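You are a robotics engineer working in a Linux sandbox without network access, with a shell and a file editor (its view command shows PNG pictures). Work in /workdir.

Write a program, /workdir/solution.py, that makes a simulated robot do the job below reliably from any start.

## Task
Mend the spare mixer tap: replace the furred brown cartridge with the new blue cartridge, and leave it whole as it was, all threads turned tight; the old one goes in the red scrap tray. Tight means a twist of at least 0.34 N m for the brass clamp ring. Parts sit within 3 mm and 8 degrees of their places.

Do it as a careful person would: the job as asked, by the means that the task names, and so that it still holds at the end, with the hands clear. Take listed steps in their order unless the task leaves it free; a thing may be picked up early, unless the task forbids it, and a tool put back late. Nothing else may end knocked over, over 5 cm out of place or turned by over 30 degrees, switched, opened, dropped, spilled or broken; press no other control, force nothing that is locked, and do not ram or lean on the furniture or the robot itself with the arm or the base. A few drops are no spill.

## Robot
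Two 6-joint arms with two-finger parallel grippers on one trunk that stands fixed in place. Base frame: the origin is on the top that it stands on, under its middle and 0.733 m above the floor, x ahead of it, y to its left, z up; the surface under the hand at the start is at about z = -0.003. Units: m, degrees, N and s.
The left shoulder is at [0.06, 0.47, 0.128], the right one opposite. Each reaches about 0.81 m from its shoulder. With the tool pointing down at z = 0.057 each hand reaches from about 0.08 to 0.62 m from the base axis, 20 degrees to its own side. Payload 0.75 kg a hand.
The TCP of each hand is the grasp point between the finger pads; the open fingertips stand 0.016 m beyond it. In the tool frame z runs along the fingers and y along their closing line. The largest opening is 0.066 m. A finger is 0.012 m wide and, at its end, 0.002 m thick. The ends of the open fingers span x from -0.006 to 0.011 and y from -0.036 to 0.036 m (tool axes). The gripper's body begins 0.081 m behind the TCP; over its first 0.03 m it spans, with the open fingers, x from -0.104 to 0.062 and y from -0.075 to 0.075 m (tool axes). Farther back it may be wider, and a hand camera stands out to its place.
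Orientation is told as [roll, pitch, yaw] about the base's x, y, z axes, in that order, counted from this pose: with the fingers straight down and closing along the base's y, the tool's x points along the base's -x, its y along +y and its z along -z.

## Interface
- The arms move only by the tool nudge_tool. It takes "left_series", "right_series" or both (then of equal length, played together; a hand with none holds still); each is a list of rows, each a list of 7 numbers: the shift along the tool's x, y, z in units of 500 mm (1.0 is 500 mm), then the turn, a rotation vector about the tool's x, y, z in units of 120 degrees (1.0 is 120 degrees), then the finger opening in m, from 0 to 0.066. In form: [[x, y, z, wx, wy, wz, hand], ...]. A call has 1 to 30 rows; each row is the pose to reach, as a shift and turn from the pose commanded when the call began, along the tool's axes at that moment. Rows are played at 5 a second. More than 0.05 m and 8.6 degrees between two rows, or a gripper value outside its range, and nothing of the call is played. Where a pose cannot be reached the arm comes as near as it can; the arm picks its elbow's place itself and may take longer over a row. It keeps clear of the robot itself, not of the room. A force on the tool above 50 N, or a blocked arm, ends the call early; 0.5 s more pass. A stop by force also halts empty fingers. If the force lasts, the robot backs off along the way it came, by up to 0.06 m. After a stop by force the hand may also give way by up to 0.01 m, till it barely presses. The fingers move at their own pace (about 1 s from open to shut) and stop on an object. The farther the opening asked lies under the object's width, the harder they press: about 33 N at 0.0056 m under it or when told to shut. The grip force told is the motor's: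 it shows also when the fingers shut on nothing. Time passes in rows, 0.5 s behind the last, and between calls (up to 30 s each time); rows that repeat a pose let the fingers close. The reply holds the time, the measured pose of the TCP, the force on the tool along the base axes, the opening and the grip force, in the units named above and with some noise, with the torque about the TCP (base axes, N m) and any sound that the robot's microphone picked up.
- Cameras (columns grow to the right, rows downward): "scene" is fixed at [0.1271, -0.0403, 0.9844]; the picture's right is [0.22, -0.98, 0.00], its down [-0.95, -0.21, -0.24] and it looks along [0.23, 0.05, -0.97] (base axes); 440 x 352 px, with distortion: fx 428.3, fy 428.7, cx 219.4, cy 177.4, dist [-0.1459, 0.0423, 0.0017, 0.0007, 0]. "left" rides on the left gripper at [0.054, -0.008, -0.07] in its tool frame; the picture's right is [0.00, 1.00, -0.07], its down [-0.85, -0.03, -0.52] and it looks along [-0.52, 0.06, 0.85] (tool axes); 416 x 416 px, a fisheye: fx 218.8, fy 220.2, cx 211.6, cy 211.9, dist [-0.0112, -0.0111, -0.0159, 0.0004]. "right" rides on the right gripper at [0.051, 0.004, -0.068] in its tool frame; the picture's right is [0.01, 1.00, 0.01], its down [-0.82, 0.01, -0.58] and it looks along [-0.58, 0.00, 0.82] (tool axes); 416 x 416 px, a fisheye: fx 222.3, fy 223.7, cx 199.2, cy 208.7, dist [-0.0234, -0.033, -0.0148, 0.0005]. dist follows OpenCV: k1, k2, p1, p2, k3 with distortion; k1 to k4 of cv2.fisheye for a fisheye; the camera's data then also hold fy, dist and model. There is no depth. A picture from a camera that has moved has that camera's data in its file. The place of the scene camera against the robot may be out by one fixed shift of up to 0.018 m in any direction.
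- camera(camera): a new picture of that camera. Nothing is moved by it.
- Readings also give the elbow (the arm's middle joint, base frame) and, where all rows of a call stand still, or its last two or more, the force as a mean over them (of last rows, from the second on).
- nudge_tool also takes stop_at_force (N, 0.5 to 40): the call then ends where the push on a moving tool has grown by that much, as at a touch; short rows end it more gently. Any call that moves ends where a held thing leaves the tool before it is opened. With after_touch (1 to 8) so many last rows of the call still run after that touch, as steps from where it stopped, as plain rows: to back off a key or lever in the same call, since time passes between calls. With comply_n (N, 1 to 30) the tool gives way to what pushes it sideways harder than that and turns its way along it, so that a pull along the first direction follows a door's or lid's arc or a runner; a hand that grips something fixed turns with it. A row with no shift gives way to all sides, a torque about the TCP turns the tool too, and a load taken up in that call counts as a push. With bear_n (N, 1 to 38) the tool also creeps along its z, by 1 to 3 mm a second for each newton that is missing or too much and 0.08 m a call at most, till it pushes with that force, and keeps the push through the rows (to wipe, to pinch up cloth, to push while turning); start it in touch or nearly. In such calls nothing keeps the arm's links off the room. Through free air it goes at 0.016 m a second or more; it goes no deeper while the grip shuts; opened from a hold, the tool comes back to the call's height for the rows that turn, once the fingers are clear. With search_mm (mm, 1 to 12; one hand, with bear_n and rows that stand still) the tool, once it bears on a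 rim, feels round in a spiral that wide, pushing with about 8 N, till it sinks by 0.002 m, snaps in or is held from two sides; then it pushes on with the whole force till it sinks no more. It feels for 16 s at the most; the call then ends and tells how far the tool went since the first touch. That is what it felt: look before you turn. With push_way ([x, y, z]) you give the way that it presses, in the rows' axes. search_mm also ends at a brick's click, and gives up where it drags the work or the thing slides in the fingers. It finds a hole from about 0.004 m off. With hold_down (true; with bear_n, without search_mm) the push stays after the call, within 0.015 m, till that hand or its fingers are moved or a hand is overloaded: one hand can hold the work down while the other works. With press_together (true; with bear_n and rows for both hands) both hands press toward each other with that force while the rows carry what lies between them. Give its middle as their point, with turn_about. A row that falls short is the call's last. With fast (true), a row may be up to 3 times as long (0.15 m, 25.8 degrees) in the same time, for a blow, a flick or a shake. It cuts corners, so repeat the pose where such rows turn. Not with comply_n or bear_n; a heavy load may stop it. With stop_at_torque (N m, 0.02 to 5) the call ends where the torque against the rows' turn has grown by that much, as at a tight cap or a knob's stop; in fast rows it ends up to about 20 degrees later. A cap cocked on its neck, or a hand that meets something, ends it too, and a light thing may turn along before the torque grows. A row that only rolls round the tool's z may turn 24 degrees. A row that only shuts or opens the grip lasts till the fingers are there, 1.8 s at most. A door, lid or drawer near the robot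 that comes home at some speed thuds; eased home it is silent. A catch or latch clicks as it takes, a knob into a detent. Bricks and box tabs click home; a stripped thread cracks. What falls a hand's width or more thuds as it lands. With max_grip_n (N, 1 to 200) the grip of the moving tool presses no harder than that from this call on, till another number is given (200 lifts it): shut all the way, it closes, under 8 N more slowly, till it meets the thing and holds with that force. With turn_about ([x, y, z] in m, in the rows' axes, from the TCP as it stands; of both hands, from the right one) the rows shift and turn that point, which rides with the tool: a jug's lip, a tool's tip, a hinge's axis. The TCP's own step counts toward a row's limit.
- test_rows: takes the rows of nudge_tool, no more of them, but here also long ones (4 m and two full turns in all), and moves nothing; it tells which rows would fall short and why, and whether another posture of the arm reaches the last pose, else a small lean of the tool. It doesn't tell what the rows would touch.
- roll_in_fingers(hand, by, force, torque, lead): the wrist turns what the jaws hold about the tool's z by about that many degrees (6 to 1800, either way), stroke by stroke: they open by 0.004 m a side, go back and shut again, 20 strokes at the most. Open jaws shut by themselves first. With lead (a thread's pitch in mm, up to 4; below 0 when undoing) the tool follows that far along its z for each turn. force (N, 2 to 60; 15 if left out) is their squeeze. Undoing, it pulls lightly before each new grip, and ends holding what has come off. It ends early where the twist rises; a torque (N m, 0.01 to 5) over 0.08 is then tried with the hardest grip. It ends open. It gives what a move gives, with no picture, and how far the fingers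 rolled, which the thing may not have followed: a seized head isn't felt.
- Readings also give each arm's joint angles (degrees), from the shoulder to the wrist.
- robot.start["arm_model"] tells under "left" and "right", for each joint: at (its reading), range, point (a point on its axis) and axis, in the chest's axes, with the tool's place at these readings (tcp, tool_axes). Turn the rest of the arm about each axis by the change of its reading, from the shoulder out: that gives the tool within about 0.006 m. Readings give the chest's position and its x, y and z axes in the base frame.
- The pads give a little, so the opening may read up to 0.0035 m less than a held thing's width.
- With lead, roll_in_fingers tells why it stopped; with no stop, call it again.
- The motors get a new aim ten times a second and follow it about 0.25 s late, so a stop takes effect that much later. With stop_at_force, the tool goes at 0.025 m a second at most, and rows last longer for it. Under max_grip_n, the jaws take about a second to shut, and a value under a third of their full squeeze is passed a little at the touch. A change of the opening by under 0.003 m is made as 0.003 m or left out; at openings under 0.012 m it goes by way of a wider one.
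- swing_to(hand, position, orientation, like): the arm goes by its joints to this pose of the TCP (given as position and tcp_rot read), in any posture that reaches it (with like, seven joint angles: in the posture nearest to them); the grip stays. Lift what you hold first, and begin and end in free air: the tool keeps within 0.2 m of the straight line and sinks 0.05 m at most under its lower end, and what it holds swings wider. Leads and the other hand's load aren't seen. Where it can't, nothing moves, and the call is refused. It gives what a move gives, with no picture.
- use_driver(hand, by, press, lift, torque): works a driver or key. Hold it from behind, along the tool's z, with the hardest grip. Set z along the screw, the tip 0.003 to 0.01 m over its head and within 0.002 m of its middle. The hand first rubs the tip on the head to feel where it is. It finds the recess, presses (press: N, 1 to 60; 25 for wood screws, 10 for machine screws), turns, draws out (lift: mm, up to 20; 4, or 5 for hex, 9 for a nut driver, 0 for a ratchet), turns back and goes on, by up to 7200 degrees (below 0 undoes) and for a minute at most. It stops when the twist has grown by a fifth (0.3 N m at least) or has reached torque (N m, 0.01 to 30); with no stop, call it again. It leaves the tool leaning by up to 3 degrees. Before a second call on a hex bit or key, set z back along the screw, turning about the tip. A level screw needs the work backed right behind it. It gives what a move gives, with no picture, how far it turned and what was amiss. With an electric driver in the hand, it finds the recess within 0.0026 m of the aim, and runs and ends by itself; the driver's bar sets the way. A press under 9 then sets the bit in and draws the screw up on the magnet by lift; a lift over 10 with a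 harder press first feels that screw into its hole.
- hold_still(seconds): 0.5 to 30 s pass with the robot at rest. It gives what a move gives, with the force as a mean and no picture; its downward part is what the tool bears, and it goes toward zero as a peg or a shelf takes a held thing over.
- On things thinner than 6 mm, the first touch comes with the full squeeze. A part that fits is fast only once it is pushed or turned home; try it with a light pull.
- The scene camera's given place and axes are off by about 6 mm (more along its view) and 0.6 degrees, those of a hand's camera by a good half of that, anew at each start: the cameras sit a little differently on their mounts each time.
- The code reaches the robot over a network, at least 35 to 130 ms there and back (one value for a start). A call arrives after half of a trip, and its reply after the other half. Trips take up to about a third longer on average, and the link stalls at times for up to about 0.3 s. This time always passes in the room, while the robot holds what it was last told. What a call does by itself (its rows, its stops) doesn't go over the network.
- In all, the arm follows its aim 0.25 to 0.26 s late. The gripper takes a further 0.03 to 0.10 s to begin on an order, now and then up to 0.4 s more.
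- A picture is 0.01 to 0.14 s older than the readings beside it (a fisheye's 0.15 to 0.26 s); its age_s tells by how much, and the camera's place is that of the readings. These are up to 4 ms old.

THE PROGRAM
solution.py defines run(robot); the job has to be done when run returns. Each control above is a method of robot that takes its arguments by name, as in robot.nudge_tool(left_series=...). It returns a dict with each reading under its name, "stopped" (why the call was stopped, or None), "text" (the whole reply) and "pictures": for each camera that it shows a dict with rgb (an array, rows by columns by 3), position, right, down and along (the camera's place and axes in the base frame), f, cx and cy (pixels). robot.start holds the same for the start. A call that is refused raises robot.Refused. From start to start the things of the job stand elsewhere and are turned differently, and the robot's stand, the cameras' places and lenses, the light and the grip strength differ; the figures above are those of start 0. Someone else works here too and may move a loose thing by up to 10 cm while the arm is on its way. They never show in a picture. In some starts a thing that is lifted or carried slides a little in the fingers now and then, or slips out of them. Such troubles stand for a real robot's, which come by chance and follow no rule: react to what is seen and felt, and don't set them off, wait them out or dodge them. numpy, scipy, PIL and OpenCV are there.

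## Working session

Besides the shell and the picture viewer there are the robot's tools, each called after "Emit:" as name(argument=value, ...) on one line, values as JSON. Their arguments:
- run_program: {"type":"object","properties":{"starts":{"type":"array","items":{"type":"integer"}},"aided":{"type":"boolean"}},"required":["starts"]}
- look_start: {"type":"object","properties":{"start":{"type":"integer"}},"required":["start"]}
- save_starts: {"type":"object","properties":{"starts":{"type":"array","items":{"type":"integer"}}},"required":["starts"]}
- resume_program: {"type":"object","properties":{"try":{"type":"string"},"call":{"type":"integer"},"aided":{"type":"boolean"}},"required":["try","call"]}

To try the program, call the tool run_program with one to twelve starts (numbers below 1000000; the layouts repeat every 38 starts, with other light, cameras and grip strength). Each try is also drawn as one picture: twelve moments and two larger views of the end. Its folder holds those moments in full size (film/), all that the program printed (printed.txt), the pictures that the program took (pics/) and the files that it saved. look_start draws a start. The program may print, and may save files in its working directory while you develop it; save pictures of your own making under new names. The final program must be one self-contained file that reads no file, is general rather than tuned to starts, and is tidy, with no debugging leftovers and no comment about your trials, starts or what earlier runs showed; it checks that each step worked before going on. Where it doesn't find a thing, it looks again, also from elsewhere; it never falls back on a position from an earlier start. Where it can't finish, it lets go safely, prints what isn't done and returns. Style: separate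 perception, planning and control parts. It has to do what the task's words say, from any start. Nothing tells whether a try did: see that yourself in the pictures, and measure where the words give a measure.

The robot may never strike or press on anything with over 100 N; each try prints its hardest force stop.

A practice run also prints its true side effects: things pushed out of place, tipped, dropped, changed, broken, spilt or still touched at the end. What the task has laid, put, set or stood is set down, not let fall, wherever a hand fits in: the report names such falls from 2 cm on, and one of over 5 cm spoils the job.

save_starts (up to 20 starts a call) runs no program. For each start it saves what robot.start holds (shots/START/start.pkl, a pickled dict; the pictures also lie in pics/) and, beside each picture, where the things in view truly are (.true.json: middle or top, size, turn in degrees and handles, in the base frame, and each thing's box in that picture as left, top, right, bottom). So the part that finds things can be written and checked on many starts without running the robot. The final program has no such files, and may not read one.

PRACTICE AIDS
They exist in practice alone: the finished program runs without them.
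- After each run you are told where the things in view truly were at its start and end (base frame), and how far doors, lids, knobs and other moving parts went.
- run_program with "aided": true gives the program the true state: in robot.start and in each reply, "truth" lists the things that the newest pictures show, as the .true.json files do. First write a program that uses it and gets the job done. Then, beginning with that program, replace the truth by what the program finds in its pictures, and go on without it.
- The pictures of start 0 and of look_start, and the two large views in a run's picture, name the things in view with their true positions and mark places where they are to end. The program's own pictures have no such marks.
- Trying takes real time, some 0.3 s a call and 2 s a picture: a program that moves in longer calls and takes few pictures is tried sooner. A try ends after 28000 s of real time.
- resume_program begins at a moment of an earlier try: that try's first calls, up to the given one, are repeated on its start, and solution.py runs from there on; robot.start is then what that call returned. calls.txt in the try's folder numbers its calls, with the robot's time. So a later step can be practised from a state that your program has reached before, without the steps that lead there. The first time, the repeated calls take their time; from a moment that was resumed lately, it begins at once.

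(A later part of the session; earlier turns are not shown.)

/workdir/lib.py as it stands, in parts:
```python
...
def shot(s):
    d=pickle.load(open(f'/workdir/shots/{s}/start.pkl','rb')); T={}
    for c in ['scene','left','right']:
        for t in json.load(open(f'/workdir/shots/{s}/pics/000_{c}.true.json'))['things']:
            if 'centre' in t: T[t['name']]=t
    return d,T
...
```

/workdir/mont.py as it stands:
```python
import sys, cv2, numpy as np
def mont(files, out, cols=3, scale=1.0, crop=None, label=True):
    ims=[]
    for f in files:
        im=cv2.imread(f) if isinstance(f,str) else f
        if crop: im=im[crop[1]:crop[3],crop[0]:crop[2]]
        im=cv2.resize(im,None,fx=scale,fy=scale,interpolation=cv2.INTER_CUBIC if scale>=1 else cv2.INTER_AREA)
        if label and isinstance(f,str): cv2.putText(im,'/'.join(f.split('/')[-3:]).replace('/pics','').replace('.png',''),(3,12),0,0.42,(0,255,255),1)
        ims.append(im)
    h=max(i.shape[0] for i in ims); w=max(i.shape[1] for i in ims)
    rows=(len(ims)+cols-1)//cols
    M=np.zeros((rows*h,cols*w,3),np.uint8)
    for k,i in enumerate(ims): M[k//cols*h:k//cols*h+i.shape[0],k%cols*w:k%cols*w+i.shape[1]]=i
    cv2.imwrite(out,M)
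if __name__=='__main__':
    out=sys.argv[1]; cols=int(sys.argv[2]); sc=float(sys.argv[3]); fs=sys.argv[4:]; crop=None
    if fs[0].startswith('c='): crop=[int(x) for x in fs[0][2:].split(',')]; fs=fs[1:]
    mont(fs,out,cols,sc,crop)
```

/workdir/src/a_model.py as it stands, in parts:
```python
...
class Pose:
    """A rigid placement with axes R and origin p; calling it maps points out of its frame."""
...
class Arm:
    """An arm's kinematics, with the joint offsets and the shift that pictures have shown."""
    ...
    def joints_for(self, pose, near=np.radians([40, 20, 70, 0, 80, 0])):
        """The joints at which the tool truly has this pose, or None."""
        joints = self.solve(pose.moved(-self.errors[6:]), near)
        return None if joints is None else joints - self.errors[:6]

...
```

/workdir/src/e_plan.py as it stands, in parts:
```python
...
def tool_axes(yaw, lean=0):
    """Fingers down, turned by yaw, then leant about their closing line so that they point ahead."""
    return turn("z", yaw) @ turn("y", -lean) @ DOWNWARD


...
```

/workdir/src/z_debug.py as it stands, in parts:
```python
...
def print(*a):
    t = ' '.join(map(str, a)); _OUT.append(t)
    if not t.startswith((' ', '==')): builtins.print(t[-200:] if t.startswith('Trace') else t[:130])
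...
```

```bash
cd /workdir && cat src/z_debug.py; cat dev/x5.py; cat dropset.py; cat lib.py; cat mk.sh rs.py sec.sh; ls dev runs
```

```text
# ---------------- debugging wrapper (not in the final program)
import pickle, time, copy, traceback
np.set_printoptions(precision=1, suppress=True, linewidth=220)
import builtins
_OUT = []
def print(*a):
    t = ' '.join(map(str, a)); _OUT.append(t)
    if not t.startswith((' ', '==')): builtins.print(t[-200:] if t.startswith('Trace') else t[:130])
_LOG = []; _T = {}; _J = []; _CALLS = []; _TR = []
_KEY = {'old cartridge': 'brown', 'new cartridge': 'new blue', 'cartridge in the bore': 'new blue', "cartridge's collar": 'new blue', 'clamp ring': 'ring', 'cover': 'cover', 'lever': 'lever'}
def _pp(P): return None if P is None else (P.R, P.p)
def _snap(sc):
    return sc and dict(tap=_pp(sc.tap), scale=sc.scale, board=_pp(sc.board), board_sides=sc.board_sides, tray=_pp(sc.tray), tray_sides=sc.tray_sides,
                       fitted=[p.name for p in sc.fitted], loose={p.name: _pp(q) for p, q in sc.loose.items()})
def _tt(key):
    return next((t for n, t in _T.items() if key in n), None)
def _ttap():
    t = _tt('spare mixer')
    if not t: return None, None
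    s = sum(t['size']) / 0.42
    return upright([*t['centre'][:2], t['foot_top_z'][0]], t['yaw'] + 90) @ Pose(p=[0.03023 * s, 0, 0]), s
def _true_rel(part):
    tap, s = _ttap(); t = _tt('brown' if part is SUNK and OLD in _J[0].scene.fitted else _KEY[part.name])
    if not (tap and t): return ''
    P = upright([*t['centre'][:2], t['centre'][2] - t['size'][2] / 2], t['yaw'] + 90)
    if part is LEVER: P = P @ Pose(p=[0.03135 * s, 0, 0])
    P = tap.inverse @ P
    return f'TRUE {P.p / s / MM} y{P.yaw:.0f} t{t["tilt"]}'
def _rel(P):
    sc = _J[0].scene; P = sc.tap.inverse @ P
    return f'{P.p / sc.scale / MM} y{P.yaw:.1f} t{P.tilt:.1f}'
class _Robot:
    def __init__(s, r): s.r = r; s.start = r.start; s.Refused = r.Refused; s.n = 0; s.t = 0
    def __getattr__(s, name):
        def call(**kw):
            rep = getattr(s.r, name)(**kw); s.n += 1; s.t = rep.get('time', s.t)
            if name == 'camera':
                _T.clear(); _T.update({t['name']: t for t in rep.get('truth') or [] if 'centre' in t})
                _LOG.append(dict(side=kw['camera'], pic=rep['pictures'][kw['camera']], truth=dict(_T), call=s.n))
            else:
                s.last = rep
                if rep.get('heard') or rep['stopped']: print(f'      !! call {s.n} t={s.t}', rep.get('heard') or '', rep['stopped'] or '')
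            return rep
        return call
def _wrap(owner, name, after=None, before=None):
    f = getattr(owner, name) if owner else globals()[name]
    def g(*a, **k):
        c = before(*a, **k) if before else None
        r = f(*a, **k)
        if after: after(r, c, *a, **k)
        return r
    if owner: setattr(owner, name, g)
    else: globals()[name] = g
def _b_pic(r, c, h):
    _LOG[-1].update(joints=h.joints, tool=_pp(h.pose), mount=_pp(h.mount), width=h.width, held=h.held and h.held.name, in_hand=_pp(h.in_hand), scene=_snap(_J[0].scene))
_wrap(Hand, 'picture', _b_pic)
_wrap(Hand, 'read', lambda r, c, h, rep: hasattr(h, 'command') and _CALLS.append(dict(n=h.robot.n, side=h.side, q=h.joints, c=h.command, p=h.pose.p, tip=h.pose(h.tip), F=rep[h.side + '_contact_force'], T=rep[h.side + '_ft_torque'], w=h.width, held=h.held and h.held.name)))
_wrap(None, 'adjust', lambda r, c, *a, **k: _TR.append(f'{r[1]}/{r[0]}'))
_wrap(None, 'measure_held', lambda r, c, *a, **k: _TR.append(f'held {r[1]:.2f} d{(r[0].p - a[4].p) / MM}'))
def _a_look(v, c, j, h, *a, **k):
    g = c[0].gap(h.pose); t = c[1].gap(j.scene.tap); _LOG[-1].update(after=_pp(v.pose), scene_after=_snap(j.scene), in_hand_after=_pp(h.in_hand))
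    print(f'   look#{len(_LOG) - 1} c{h.robot.n} {h.side[0]} d{g[:3] / MM}{np.degrees(g[3:])} tap{t[:2] / MM}{np.degrees(t[5]):.1f}', *_TR,
          f'| {_rel(h.part_pose)} {_true_rel(h.held)}' if h.held else '')
_wrap(Job, 'look', _a_look, lambda j, h, *a, **k: (_TR.clear(), h.pose, j.scene.tap)[1:])
_wrap(None, 'find_standing', lambda r, c, sc, v, p: print('   standing', p.name, r and _rel(r), _true_rel(p), *_SH), lambda *a: _SH.clear())
_SH = []
_wrap(None, 'with_slot_known', lambda r, c, *a: print('   slot', _rel(r), _true_rel(NEW)))
_wrap(None, 'fit_outline', lambda r, c, *a, **k: _SH.append(f'{r[1]:.2f}'))
def _a_tray(r, c, sc, v):
    tap, s = _ttap(); t = _tt('tray')
    print('   tray', r and (_rel(r[0]), r[1][:2] / MM), tap and t and tap.inverse(t['centre']) / s / MM)
_wrap(None, 'find_tray', _a_tray)
def _a_slide(r, c, h, goal, *a, **k):
    C = _CALLS[c:]; sc = _J[0].scene; dz = - sc.level
    print(f'   slide c{h.robot.n} {r} n{len(C)} r{h.arm.bearing(goal.p)[0]:.2f} to {(goal(h.tip)[2] + dz) / sc.scale / MM:.0f} xs{np.degrees(h.extra_slack)} dev{max([flat_length(x["tip"] - goal(h.tip)) for x in C] + [0]) / MM:.1f} el{np.degrees(C[-1]["q"][2] - _CALLS[c - 1]["q"][2]) if C else 0:.1f}:',
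          *[f'{(x["tip"][2] + dz) / sc.scale / MM:.1f}/{np.degrees(x["c"] - x["q"])[1]:.1f}' for x in C[-(5 if r else 10):]], f'F{C[-1]["F"]}' if C else '')
_wrap(Hand, 'slide', _a_slide, lambda *a, **k: len(_CALLS))
_wrap(Hand, 'settle', lambda r, c, h, g, tol: len(_CALLS) - c > 5 and print(f'   settle n{len(_CALLS) - c} {(g(h.tip) - h.pose(h.tip))[:2] / MM}'), lambda *a, **k: len(_CALLS))
_wrap(Hand, 'grip', lambda r, c, h, p, pose, s: print(f'   grip {p.name} {r} w{h.width / MM:.1f} ratio {h.width / 2 / p.radius / (_ttap()[1] or s):.3f} {h.in_hand and h.in_hand.p / MM}', _true_rel(p)))
_wrap(Hand, 'roll', lambda r, c, h, d, *a, **k: h.held and print(f'   roll {d:.0f} {r} yaw {h.pose.yaw:.1f} T{h.twist} z{h.pose.p[2] / MM:.1f} lead{np.degrees(h.lead)}'))
_wrap(Job, 'inspect', lambda r, c, j, h, p, *a: print('   inspect', p.name, r and f'dz{r.p[2] / MM:.1f} y{r.yaw:.1f}', *_SH, _true_rel(p)), lambda *a: _SH.clear())
def _a_move(r, c, h, goal):
    g = h.pose.gap(goal)
    if np.linalg.norm(g[:3]) > 12 * MM or np.degrees(np.linalg.norm(g[3:])) > 4: print(f'   MOVE SHORT c{h.robot.n}', goal.p / MM, g[:3] / MM, np.degrees(g[3:]), 'q', np.degrees(h.joints), 'lead', np.degrees(h.lead), h.robot.last['text'][:150].replace('\n', ' '))
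_wrap(Hand, 'move', _a_move)
def _a_survey(sc, c, shots):
    tap, s = _ttap()
    print('   survey', sc.tap.p / MM, round(sc.tap.yaw, 1), f'scale {sc.scale:.4f}', sc.board_sides / MM, tap and f'TRUE {tap.p / MM} {tap.yaw:.0f} {s:.4f} ratio {sc.scale / s:.4f}', len(shots))
    for a in dict.fromkeys(x[1] for x in shots): print('     errors', np.degrees(a.errors[:6]), a.errors[6:] / MM)
    print('     resid', np.array([np.linalg.norm(v.pose.gap(a.true_pose(q) @ m)[:3]) / MM for v, a, q, m in shots]))
_wrap(None, 'survey', _a_survey)
_steps = Job.steps
_STATES = {}; _RESUME = None; _EXPERIMENT = None
_PARTS = {p.name: p for p in (OLD, NEW, SUNK, COLLAR, RING, COVER, LEVER)}
import io, base64
def _dump(j):
    def plain(o):
        if isinstance(o, Part): return ('@part', o.name)
        if isinstance(o, _Robot): return ('@robot',)
        if isinstance(o, Hand) and o.side in seen: return ('@hand', o.side)
        if isinstance(o, Hand): seen.add(o.side)
        if type(o).__name__ in ('Job', 'Hand', 'Arm', 'Scene', 'Pose'): return ('@obj', type(o).__name__, {k: plain(v) for k, v in vars(o).items()})
        if isinstance(o, dict): return ('@dict', [(plain(k), plain(v)) for k, v in o.items()])
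        if isinstance(o, (list, tuple)): return ('@list', [plain(v) for v in o])
        return copy.deepcopy(o)
    seen = set(); return plain(j)
def _load(o, robot, hands):
    if not isinstance(o, tuple): return o
    if o[0] == '@part': return _PARTS[o[1]]
    if o[0] == '@robot': return robot
    if o[0] == '@hand': return hands[o[1]]
    if o[0] == '@dict': return {_load(k, robot, hands): _load(v, robot, hands) for k, v in o[1]}
    if o[0] == '@list': return [_load(v, robot, hands) for v in o[1]]
    x = hands[o[2]['side']] if o[1] == 'Hand' else _J[0] if o[1] == 'Job' else Scene(None) if o[1] == 'Scene' else object.__new__(globals()[o[1]])
    vars(x).update({k: _load(v, robot, hands) for k, v in o[2].items()}); return x
def _named(j):
    _J.append(j); steps = _steps(j)
    def mk(n, f):
        def g():
            _STATES[n] = (j.left.robot.n, _dump(j))
            print(f'== {n} (call {j.left.robot.n}, t {j.left.robot.t}, cpu {time.process_time():.0f})')
            if _EXPERIMENT and _EXPERIMENT[0] in n: _EXPERIMENT[1](j); raise SystemExit
            f()
            if _STOP and _STOP in n: raise SystemExit
        return n, g
    if _RESUME:
        name, (j.left.robot.n, state) = pickle.loads(base64.b64decode(_RESUME))
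        _load(state, j.left.robot, dict(left=j.left, right=j.right)); steps = steps[[n for n, f in steps].index(name):]
    return [mk(n, f) for n, f in steps]
Job.steps = _named
def _halt(j):
    h = j.active; h.held = None; h.set_fingers(FULL_OPENING); j.rise(h)
    for a in (0.05, -0.05): h.move(viewpoint(h.arm, j.scene.tap.p + [0, 0.05 * h.outward, 0], 0.24, a)); j.look(h)
    r = h.robot.r.camera(camera='scene'); _T.update({t['name']: t for t in r.get('truth') or [] if 'centre' in t})
_read = Hand.read
def _rd(h, rep):
    part = getattr(h, 'held', None)
    try: _read(h, rep)
    except Dropped:
        where = _rel(h.part_pose)
        if _HALT: _halt(_J[0])
        print('DROP', part.name, 'at', where, _true_rel(part) if _HALT else '')
        raise SystemExit if _HALT else Dropped(part.name + ' dropped')
Hand.read = _rd
_HALT = False
_run = run
_STOP = None
def run(robot):
    r = _Robot(robot)
    if _RESUME: r.start = dict(robot.start, pictures={s: robot.camera(camera=s)['pictures'][s] for s in ('left', 'right')})
    try: _run(r)
    except SystemExit: pass
    except Exception: print(traceback.format_exc())
    finally:
        print(' END calls', r.n, 'pics', len(_LOG), 't', r.t); open('dbg.txt', 'w').write('\n'.join(_OUT) + '\n')
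        pickle.dump(dict(log=_LOG, calls=_CALLS, states=_STATES, start={k: v for k, v in robot.start.items()}), open('dbg.pkl', 'wb'))
import os
_rng = np.random.default_rng(int.from_bytes(os.urandom(4), 'big'))
def _drop(j, h):
    sc, part = j.scene, h.held
    d, a = _rng.uniform(12, 105) * MM, np.radians(_rng.uniform(60, 135)) * h.outward
    P = upright(sc.tap([d * np.cos(a), d * np.sin(a), 0]), sc.tap.yaw - h.in_hand.inverse.yaw)
    j.go_over(h, P @ h.in_hand.inverse); j.look(h); before = _true_rel(part)
    h.set_fingers(h.width + 6 * MM); h.set_fingers(FULL_OPENING); _halt(j)
    print(' X', part.name, before, '->', _true_rel(part), (_tt(_KEY[part.name]) or {}).get('size'))
    if part is NEW: raise SystemExit
    return True
Job.park = Job.scrap = Job.fit = _drop
from lib import *
KEY={'old cartridge': 'brown', 'new cartridge': 'new blue', 'clamp ring': 'ring', 'cover': 'cover', 'lever': 'lever'}
def cases(run=37):
    for f in sorted(glob.glob(f'runs/{run:03d}*/dbg.pkl')):
        d=pickle.load(open(f,'rb')); L=d['log']; s=int(f.split('start')[1].split('/')[0])
        for name in KEY:
            idx=[i for i,e in enumerate(L) if e.get('held')==name]
            if not idx or idx[-1]+2>=len(L) or s==20: continue
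            es=L[idx[-1]+1:idx[-1]+3]; t=next((t for e in es for n,t in e['truth'].items() if KEY[name] in n),None)
            if t and t['centre'][2]>-0.1: yield s,PARTS[name],es,t
def crop(v,c,size=190,span=0.13):
    uv=v.project(np.array(c)); K=size/span*np.linalg.norm(c-v.pose.p)/220
    M=np.array([[K,0,size/2-K*uv[0]],[0,K,size/2-K*uv[1]]])
    return cv2.warpAffine(v.rgb[...,::-1].astype(np.uint8),M,(size,size),flags=cv2.INTER_CUBIC),M
if __name__=='__main__':
    ims=[]
    for s,part,es,t in sorted(cases(),key=lambda c:c[1].name):
        v=max((eview(e,True) for e in es),key=lambda v:-v.project(np.array(t['centre']))[1])
        ims.append(label(crop(v,t['centre'])[0],f"{s} t{t['tilt']}"))
    mont(ims,'v/drops.png',7)
import glob,pickle,json,sys,time
for _f in sorted(glob.glob('/workdir/src/[a-y]_*.py')): exec(compile(open(_f).read(),_f,'exec'))
sys.path.insert(0,'/workdir')
from mont import mont
np.set_printoptions(precision=2,suppress=True,linewidth=200)
def shot(s):
    d=pickle.load(open(f'/workdir/shots/{s}/start.pkl','rb')); T={}
    for c in ['scene','left','right']:
        for t in json.load(open(f'/workdir/shots/{s}/pics/000_{c}.true.json'))['things']:
            if 'centre' in t: T[t['name']]=t
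    return d,T
def true_tap(T):
    t=T['spare mixer tap']; s=sum(t['size'])/0.42; return upright([*t['centre'][:2],t['foot_top_z'][0]],t['yaw']+90)@Pose(p=[0.03023*s,0,0]),s
def canvas(v,K=2): return cv2.resize(v.rgb[...,::-1].astype(np.uint8),None,fx=K,fy=K,interpolation=cv2.INTER_CUBIC)
def dots(im,uv,K=2,col=(0,0,255),r=1):
    for p in np.reshape(uv,(-1,2)): cv2.circle(im,tuple(np.round((np.clip(p,-99,999)+0.5)*K-0.5).astype(int)),r,col,-1)
    return im
def label(im,t): cv2.putText(im,str(t),(3,14),0,0.5,(0,255,255),1); return im
_logs={}
def logged(run,i):
    if run not in _logs: _logs[run]=pickle.load(open(f'/workdir/runs/{run:03d}_start0/log.pkl','rb'))
    e=_logs[run][i]; v=View(e['pic']); tool=Pose(*e['tool']); v.pose=tool@Pose(*e['cam']); return v,tool,e
def overlay(v,part,sc,pose,size=400,txt='',pad=12):
    uv=v.project(np.vstack([pose(p*sc) for p in part.pieces])); c=(uv.min(0)+uv.max(0))/2; h=(uv.max(0)-uv.min(0)).max()/2+pad; K=size/2/h
    im=cv2.warpAffine(v.rgb[...,::-1].astype(np.uint8),np.array([[K,0,size/2-K*c[0]],[0,K,size/2-K*c[1]]]),(size,size),flags=cv2.INTER_CUBIC)
    for p in v.project(outline(v,part,sc,pose)[0]): cv2.circle(im,tuple(np.round((p-c)*K+size/2).astype(int)),1,(255,0,255),-1)
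    return label(im,txt)
PARTS={p.name:p for p in (OLD,NEW,SUNK,COLLAR,RING,COVER,LEVER)}
def dbg(run,s): return pickle.load(open(f'/workdir/runs/{run:03d}_start{s}/dbg.pkl','rb'))
def unsnap(d):
    P=lambda x: x and Pose(*x)
    return Scene(P(d['tap']),d['scale'],P(d['board']),d['board_sides'],P(d['tray']),d['tray_sides'],[PARTS[n] for n in d['fitted']],{PARTS[n]:P(p) for n,p in d['loose'].items()})
def eview(e,after=False):
    v=View(e['pic']); tool=Pose(*e['tool']); v.pose=tool@Pose(*e['mount']); v.hidden|=v.cover([tool(p) for p in finger_pieces(e['width']+2*MM)],0)
    if after and 'after' in e: v.pose=Pose(*e['after'])
    return v
#!/bin/bash
# mk.sh [d [stop-step]] : build solution.py, with the debugging wrapper if asked
cd /workdir; cat src/[a-y]_*.py > solution.py
if [ "$1" = d ]; then cat src/z_debug.py >> solution.py; [ -n "$2" ] && echo "_STOP = '$2'" >> solution.py; fi
python -c "import solution"
# rs.py RUN START 'step': append the saved state of that step to solution.py
import sys,pickle,base64,glob
f=glob.glob(f'/workdir/runs/{int(sys.argv[1]):03d}_*start{sys.argv[2]}/dbg.pkl')[0]
S=pickle.load(open(f,'rb'))['states']; n=[k for k in S if sys.argv[3] in k][0]
open('/workdir/solution.py','a').write(f"_RESUME = {base64.b64encode(pickle.dumps((n,S[n])))!r}\n"); print(f.split('/')[3],n,'call',S[n][0])
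#!/bin/bash
# sec.sh RUN START 'section text' [width]: print one step of a debug log
awk -v k="$3" '/^==/{on=index($0,k)>0} on' /workdir/runs/$(printf %03d $1)_start$2/dbg.txt | grep -v "^   tray None\|standing new cartridge None" | sed 's/  */ /g; s/\[ /[/g' | cut -c1-${4:-230}
dev:
base.py
ctl0.py
e1.py
e2.py
e3.py
e4.py
e5.py
e6.py
e7.py
e8.py
e9.py
kin.py
vis0.py
x1.py
x2.py
x3.py
x4.py
x5.py

runs:
003_start0
004_start0
004_start10
004_start2
004_start4
004_start6
004_start9
005_start0
006_start0
007_start0
008_start0
009_start0
010_start0
011_start0
012_start0
013_start0
014_start0
015_start0
016_start0
017_start0
018_start0
019_start0
020_start0
021_start0
022_start0
023_start0
024_start0
024_start12
024_start22
024_start24
024_start3
024_start30
025_start0
025_start12
025_start22
025_start24
026_start0
026_start24
026_start30
027_start0
027_start22
027_start24
027_start30
028_start0
028_start22
028_start24
028_start30
029_start1
029_start10
029_start2
029_start3
029_start4
029_start5
029_start6
029_start7
029_start8
029_start9
030_start30
030_start8
031_start30
032_start30
033_start30
034_start10
034_start2
034_start6
034_start9
035_start10
035_start11
035_start12
035_start13
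035_start2
035_start3
035_start6
035_start9
036_start3
037_start14
037_start15
037_start16
037_start17
037_start18
037_start19
037_start20
037_start21
```

```bash
cd /workdir && ./mk.sh d && python dropset.py && grep -h "DROP" runs/*/printed.txt | head -40; grep -h " X " runs/037*/dbg.txt | cut -c1-200
```

```text
DROP lever at [  0.6  -1.  150.8] y0.2 t3.6 TRUE [-54.7 158.4  -0. ] y44 t0
DROP clamp ring at [  2.6   0.7 121.7] y-120.5 t2.5 TRUE [-0.6  0.1 87.8] y-80 t0
DROP old cartridge at [ 2.9  2.9 88.9] y-0.0 t2.3 
DROP clamp ring at [-42.9 217.4 166.4] y169.3 t0.3 TRUE [-29.4 221.7  -0.5] y-13 t0
DROP new cartridge at [ 39.9 159.8 116.4] y-111.0 t1.0 TRUE [ 42.3 187.8  -0. ] y-103 t0
DROP lever at [  2.3  -1.1 141.3] y-0.0 t2.6 
 X lever TRUE [-11.6 -17.9 165.1] y-0 t2 -> TRUE [-59.6 -56.4  10.7] y117 t8 [0.043, 0.107, 0.032]
 X cover TRUE [  6.5 -26.4 163.1] y-0 t1 -> TRUE [  21.8 -107.4    8.8] y-32 t22 [0.055, 0.055, 0.036]
 X clamp ring TRUE [  0.9 -96.5 163.1] y-166 t1 -> TRUE [-33.9 -32.1  22.5] y76 t90 [0.048, 0.048, 0.024]
 X old cartridge TRUE [  3.9 -20.4 115.7] y-0 t0 -> TRUE [ 26.4 -77.3  -7.3] y-73 t90 [0.031, 0.031, 0.069]
 X new cartridge TRUE [-19.5  74.7 114.8] y77 t9 -> TRUE [29.3 34.  -7.3] y146 t90 [0.031, 0.031, 0.069]
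 X lever TRUE [-38.5 -81.9 167.1] y-1 t2 -> TRUE [ -19.6 -178.2    0.5] y-9 t90 [0.042, 0.104, 0.031]
 X cover TRUE [  8.5 -58.4 164.1] y-0 t1 -> TRUE [  3.5 -77.   11.6] y-0 t0 [0.053, 0.053, 0.035]
 X clamp ring TRUE [-20.4 -57.  164.1] y89 t1 -> TRUE [-57.  -49.3  11.6] y-103 t180 [0.047, 0.047, 0.023]
 X old cartridge TRUE [-10.6 -55.4 119.1] y-0 t11 -> TRUE [ 44.  -42.9  -7.1] y15 t90 [0.03, 0.03, 0.066]
 X new cartridge TRUE [-29.8  83.5 112.1] y-12 t8 -> TRUE [-27.1 128.8 -19.2] y-91 t90 [0.03, 0.03, 0.066]
 X lever TRUE [-12.4  31.7 172.2] y0 t2 -> TRUE [-151.2  253.5   -2.7] y-149 t176 [0.039, 0.097, 0.029]
 X cover TRUE [-17.3  22.3 164.7] y0 t0 -> TRUE [ -734.8 -2276.   -787.6] y176 t90 [0.05, 0.05, 0.033]
 X clamp ring TRUE [ 54.7  92.  170.1] y72 t2 -> TRUE [77.2 95.4  0.5] y76 t0 [0.044, 0.044, 0.021]
 X old cartridge TRUE [  5.  -80.9 118.8] y1 t9 -> TRUE [  86.4 -123.4  -18.4] y-173 t90 [0.028, 0.028, 0.062]
 X new cartridge TRUE [ 29.5  83.1 117.7] y-44 t9 -> TRUE [  0.6 139.4 -18.4] y-55 t90 [0.028, 0.028, 0.062]
 X lever TRUE [-24.5  75.9 165.7] y-0 t1 -> TRUE [ -8.  199.   -2.5] y99 t176 [0.041, 0.103, 0.031]
 X cover TRUE [  1.1  32.  164.6] y-0 t1 -> TRUE [ 18.  101.6  12.7] y167 t131 [0.053, 0.053, 0.035]
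 X clamp ring TRUE [ 32.   76.4 164.6] y-33 t1 -> TRUE [36.8 71.  11.7] y-41 t0 [0.046, 0.046, 0.023]
 X old cartridge TRUE [-10.8 -77.6 120.3] y-0 t10 -> TRUE [  42.9 -162.1  -18.3] y-174 t90 [0.029, 0.029, 0.066]
 X new cartridge TRUE [  3.5  20.7 118.3] y-42 t9 -> TRUE [ 46.9 127.6 -10.2] y-167 t123 [0.029, 0.029, 0.066]
 X lever TRUE [  0.3 -92.5 166.6] y-1 t2 -> TRUE [ -71.1 -228.1   -3. ] y-138 t176 [0.042, 0.105, 0.032]
 X cover TRUE [  8.7 -20.  163.6] y-1 t0 -> TRUE [  19.6 -102.3    9. ] y-177 t90 [0.054, 0.054, 0.036]
 X clamp ring TRUE [-42.2 -75.1 165.1] y-75 t1 -> TRUE [ -52.4 -151.4    0.5] y-115 t180 [0.047, 0.047, 0.023]
 X old cartridge TRUE [-46.3 -83.5 120.2] y-1 t1 -> TRUE [ -43.  -126.   -18.5] y107 t90 [0.03, 0.03, 0.067]
 X new cartridge TRUE [ -6.   21.2 116.2] y-74 t8 -> TRUE [ 28.4 122.  -18.5] y-101 t90 [0.03, 0.03, 0.067]
 X lever TRUE [-58.5 -89.2 168.3] y-16 t2 -> TRUE [ -60.  -217.5    0.5] y33 t0 [0.042, 0.104, 0.031]
 X cover TRUE [-30.2 -65.8 164.3] y-1 t0 -> TRUE [-30.3 -54.4  12.6] y-1 t0 [0.054, 0.054, 0.035]
 X clamp ring TRUE [ -8.9 -45.1 164.3] y69 t1 -> TRUE [ -88.5 -157.8    0.5] y49 t0 [0.047, 0.047, 0.023]
 X old cartridge TRUE [-35.4 -84.1 117.1] y-0 t10 -> TRUE [ -63.8 -145.5  -18.6] y-69 t90 [0.03, 0.03, 0.067]
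 X new cartridge TRUE [ -4.5  37.7 116.1] y-78 t8 -> TRUE [  2.4 130.6 -18.6] y51 t90 [0.03, 0.03, 0.067]
 X lever TRUE [ 15.8 -99.1 166.5] y0 t3 -> TRUE [   6.5 -103.2    0.5] y-2 t0 [0.042, 0.105, 0.031]
 X cover TRUE [-44.9 -81.9 165.5] y0 t1 -> TRUE [-109.3  -44.     7.5] y50 t159 [0.054, 0.054, 0.035]
 X clamp ring TRUE [-11.2 -48.3 164.5] y-66 t1 -> TRUE [-10.2 -58.4  11.5] y-138 t180 [0.047, 0.047, 0.023]
 X old cartridge TRUE [-16.5 -50.7 118.5] y1 t10 -> TRUE [  67.1 -106.8  -18.5] y173 t90 [0.03, 0.03, 0.067]
 X new cartridge TRUE [-17.8  89.2 117.5] y95 t9 -> TRUE [-22.7 128.9 -18.5] y97 t90 [0.03, 0.03, 0.067]
```

View /workdir/v/drops.png

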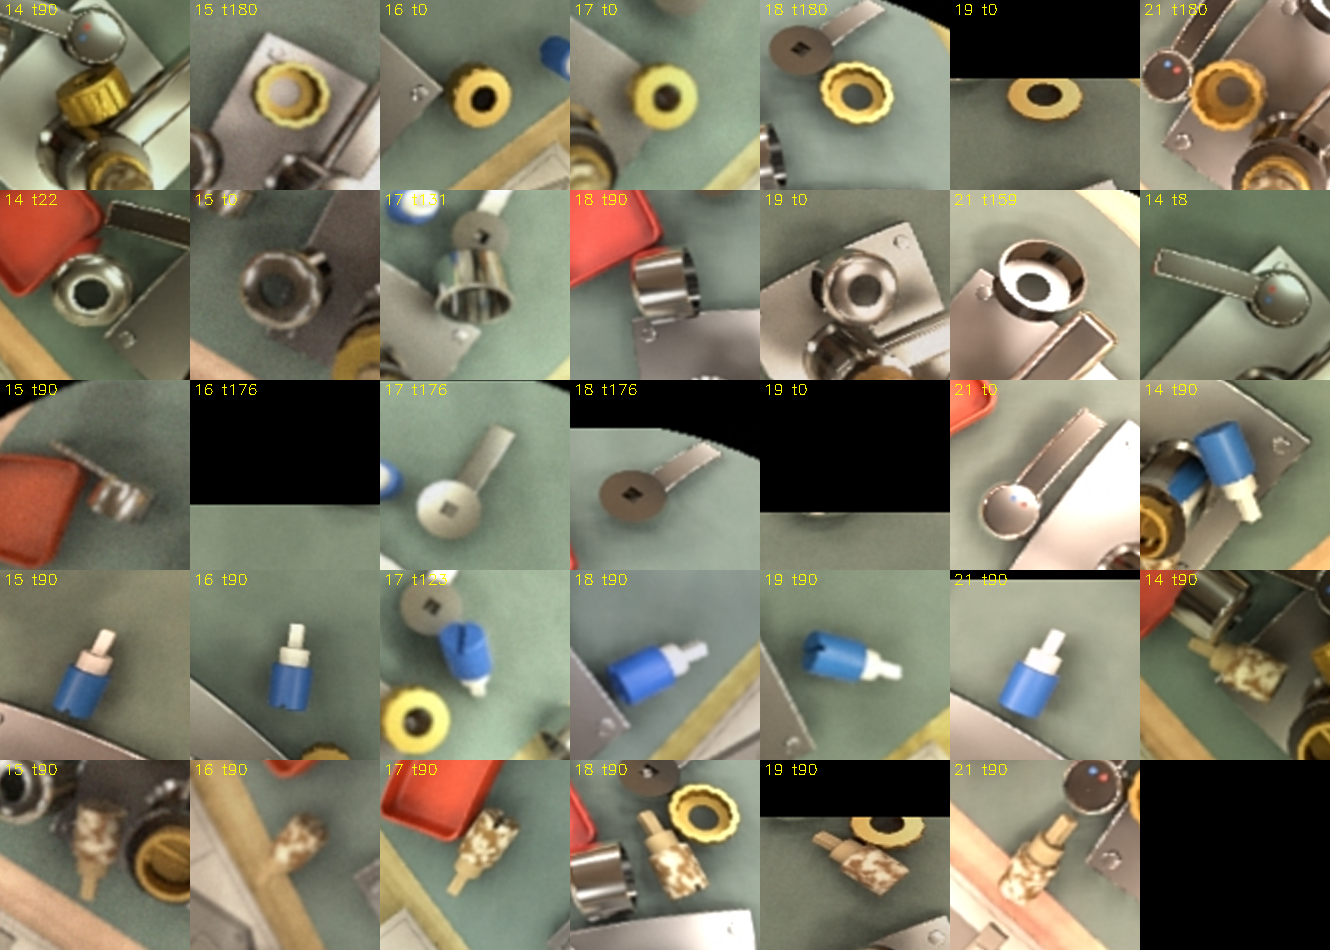

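View /workdir/start0/pics/000_scene.png

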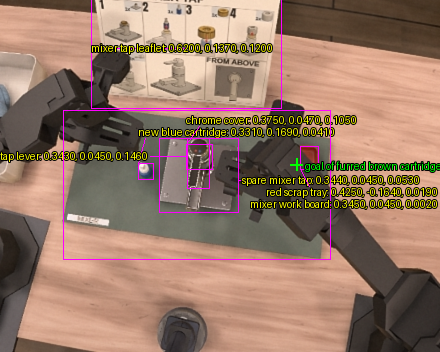

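```bash
cd /workdir && cp -r src src_v3 && cat ed.py && python - <<'E'
from lib import *
d,T=shot(0)
for s in ('left','right'):
    a=Arm(d,s); print(np.degrees(a.limits))
a=Arm(d,'left')
for r in (0.25,0.35,0.45,0.55,0.65):
    for lean,yaw in ((0,0),(30,0),(45,0),(45,45),(45,90),(45,135),(-30,0),(-45,0),(-45,90),(-45,150)):
        P=Pose(tool_axes(yaw,lean),a.points[1]*[1,1,0]+[r,0,0.025]); q=a.joints_for(P)
        print(r,lean,yaw,None if q is None else np.round(np.degrees(q)))
print({k:(v if k!='rgb' else v.shape) for k,v in d['pictures']['scene'].items()})
for n,t in T.items(): print(n,t['centre'],t['size'])
E
grep -h "snap\|inspect cover\|inspect lever" runs/0{29,30,34,36}*/dbg.txt | cut -c1-150 | head -60
```

```text
def sub(f,a,b,n=1):
    f='/workdir/src/'+f; s=open(f).read(); assert s.count(a)>=1,(f,a); assert n==0 or s.count(a)==n,(f,a,s.count(a)); open(f,'w').write(s.replace(a,b))
def between(f,a,b,new):
    f='/workdir/src/'+f; s=open(f).read(); i=s.index(a); j=s.index(b,i+1) if b else len(s); open(f,'w').write(s[:i]+new+s[j:])
[[-175. -104.    2. -175. -105. -175.]
 [ 175.   70.  178.  175.  126.  175.]]
[[-175. -104.    2. -175. -105. -175.]
 [ 175.   70.  178.  175.  126.  175.]]
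0.25 0 0 [ -0.  -5. 139.  -0.  46.  -0.]
0.25 30 0 [ -0. -18. 159.   0.   9.  -0.]
0.25 45 0 None
0.25 45 45 [ 34.  -4. 156. -73.  46. 140.]
0.25 45 90 [ 29.  11. 134. -42.  68. 147.]
0.25 45 135 [ 16.  21. 117. -20.  84. 161.]
0.25 -30 0 [ -0.  14. 119.  -0.  77.  -0.]
0.25 -45 0 [ -0.  24. 110.  -0.  90.  -0.]
0.25 -45 90 [-29.  11. 134.  42.  68.  33.]
0.25 -45 150 [ -29.   -9.  162.  -90.  -37. -140.]
0.35 0 0 [ -0.  11. 118.  -0.  52.  -0.]
0.35 30 0 [ -0.  -0. 140.  -0.  10.  -0.]
0.35 45 0 None
0.35 45 45 [ 22.   8. 138. -76.  42. 130.]
0.35 45 90 [ 22.  22. 114. -44.  71. 137.]
0.35 45 135 [ 13.  34.  92. -22.  94. 154.]
0.35 -30 0 [-0. 29. 94. -0. 87. -0.]
0.35 -45 0 [ -0.  39.  82.  -0. 104.  -0.]
0.35 -45 90 [-22.  22. 114.  44.  71.  43.]
0.35 -45 150 [-17.   4. 144.  95.  31.  47.]
0.45 0 0 [-0. 27. 92. -0. 61. -0.]
0.45 30 0 [ -0.  14. 119.  -0.  17.  -0.]
0.45 45 0 [ -0.  13. 129.  -0.  -8.  -0.]
0.45 45 45 [ 16.  21. 117. -70.  41. 116.]
0.45 45 90 [ 17.  36.  89. -44.  77. 126.]
0.45 45 135 [ 10.  53.  56. -25. 109. 145.]
0.45 -30 0 [ -0.  48.  59.  -0. 103.  -0.]
0.45 -45 0 None
0.45 -45 90 [-17.  36.  89.  44.  77.  54.]
0.45 -45 150 [-12.  17. 124.  85.  29.  64.]
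0.55 0 0 [-0. 46. 57. -0. 77. -0.]
0.55 30 0 [-0. 29. 94. -0. 27. -0.]
0.55 45 0 [ -0.  27. 106.   0.   2.  -0.]
0.55 45 45 [ 12.  34.  92. -60.  44.  99.]
0.55 45 90 [ 14.  55.  51. -43.  88. 112.]
0.55 45 135 None
0.55 -30 0 None
0.55 -45 0 None
0.55 -45 90 [-14.  55.  51.  43.  88.  68.]
0.55 -45 150 [-9. 30. 99. 66. 29. 86.]
0.65 0 0 None
0.65 30 0 [-0. 48. 59. -0. 43. -0.]
0.65 45 0 [-0. 42. 76. -0. 16. -0.]
0.65 45 45 [ 10.  53.  56. -47.  53.  79.]
0.65 45 90 None
0.65 45 135 None
0.65 -30 0 None
0.65 -45 0 None
0.65 -45 90 None
0.65 -45 150 [ -8.  47.  68.  46.  37. 111.]
{'position': array([ 0.13, -0.04,  0.98]), 'right': array([ 0.22, -0.98,  0.  ]), 'down': array([-0.95, -0.21, -0.24]), 'along': array([ 0.23,  0.05, -0.97]), 'f': 428.3, 'cx': 219.4, 'cy': 177.4, 'fy': 428.7, 'dist': array([-0.15,  0.04,  0.  ,  0.  ,  0.  ]), 'model': 'radial', 'age_s': 0.072, 'rgb': (352, 440, 3)}
new blue cartridge [0.331, 0.169, 0.041] [0.031, 0.031, 0.069]
chrome cover [0.375, 0.047, 0.105] [0.055, 0.055, 0.036]
tap lever [0.343, 0.045, 0.146] [0.043, 0.107, 0.032]
spare mixer tap [0.344, 0.045, 0.053] [0.164, 0.174, 0.092]
red scrap tray [0.425, -0.164, 0.019] [0.112, 0.088, 0.024]
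mixer work board [0.345, 0.045, 0.002] [0.601, 0.29, 0.009]
mixer tap leaflet [0.62, 0.137, 0.12] [0.389, 0.178, 0.246]
      !! call 1031 t=1021.2 snap 
   inspect cover dz2.0 y-0.0 0.40 TRUE [ 0.9 -0.7 77.6] y-0 t0
      !! call 1244 t=1199.7 snap 
   inspect lever dz-0.9 y-1.4 0.50 TRUE [  0.1  -0.1 119.4] y-0 t0
      !! call 966 t=1045.6 snap 
   inspect cover dz0.6 y0.0 0.42 TRUE [ 0.2  0.3 78.4] y-6 t0
      !! call 1044 t=1122.1 snap 
   inspect lever dz-2.5 y0.2 0.53 TRUE [  0.1  -0.4 120.2] y1 t0
      !! call 1249 t=1243.7 snap 
   inspect cover dz-1.4 y0.0 0.40 TRUE [-0.3 -0.2 77.4] y-29 t0
      !! call 1323 t=1316.5 snap 
   inspect lever dz-2.7 y-1.1 0.52 TRUE [ -1.1  -0.6 119.9] y0 t0
```

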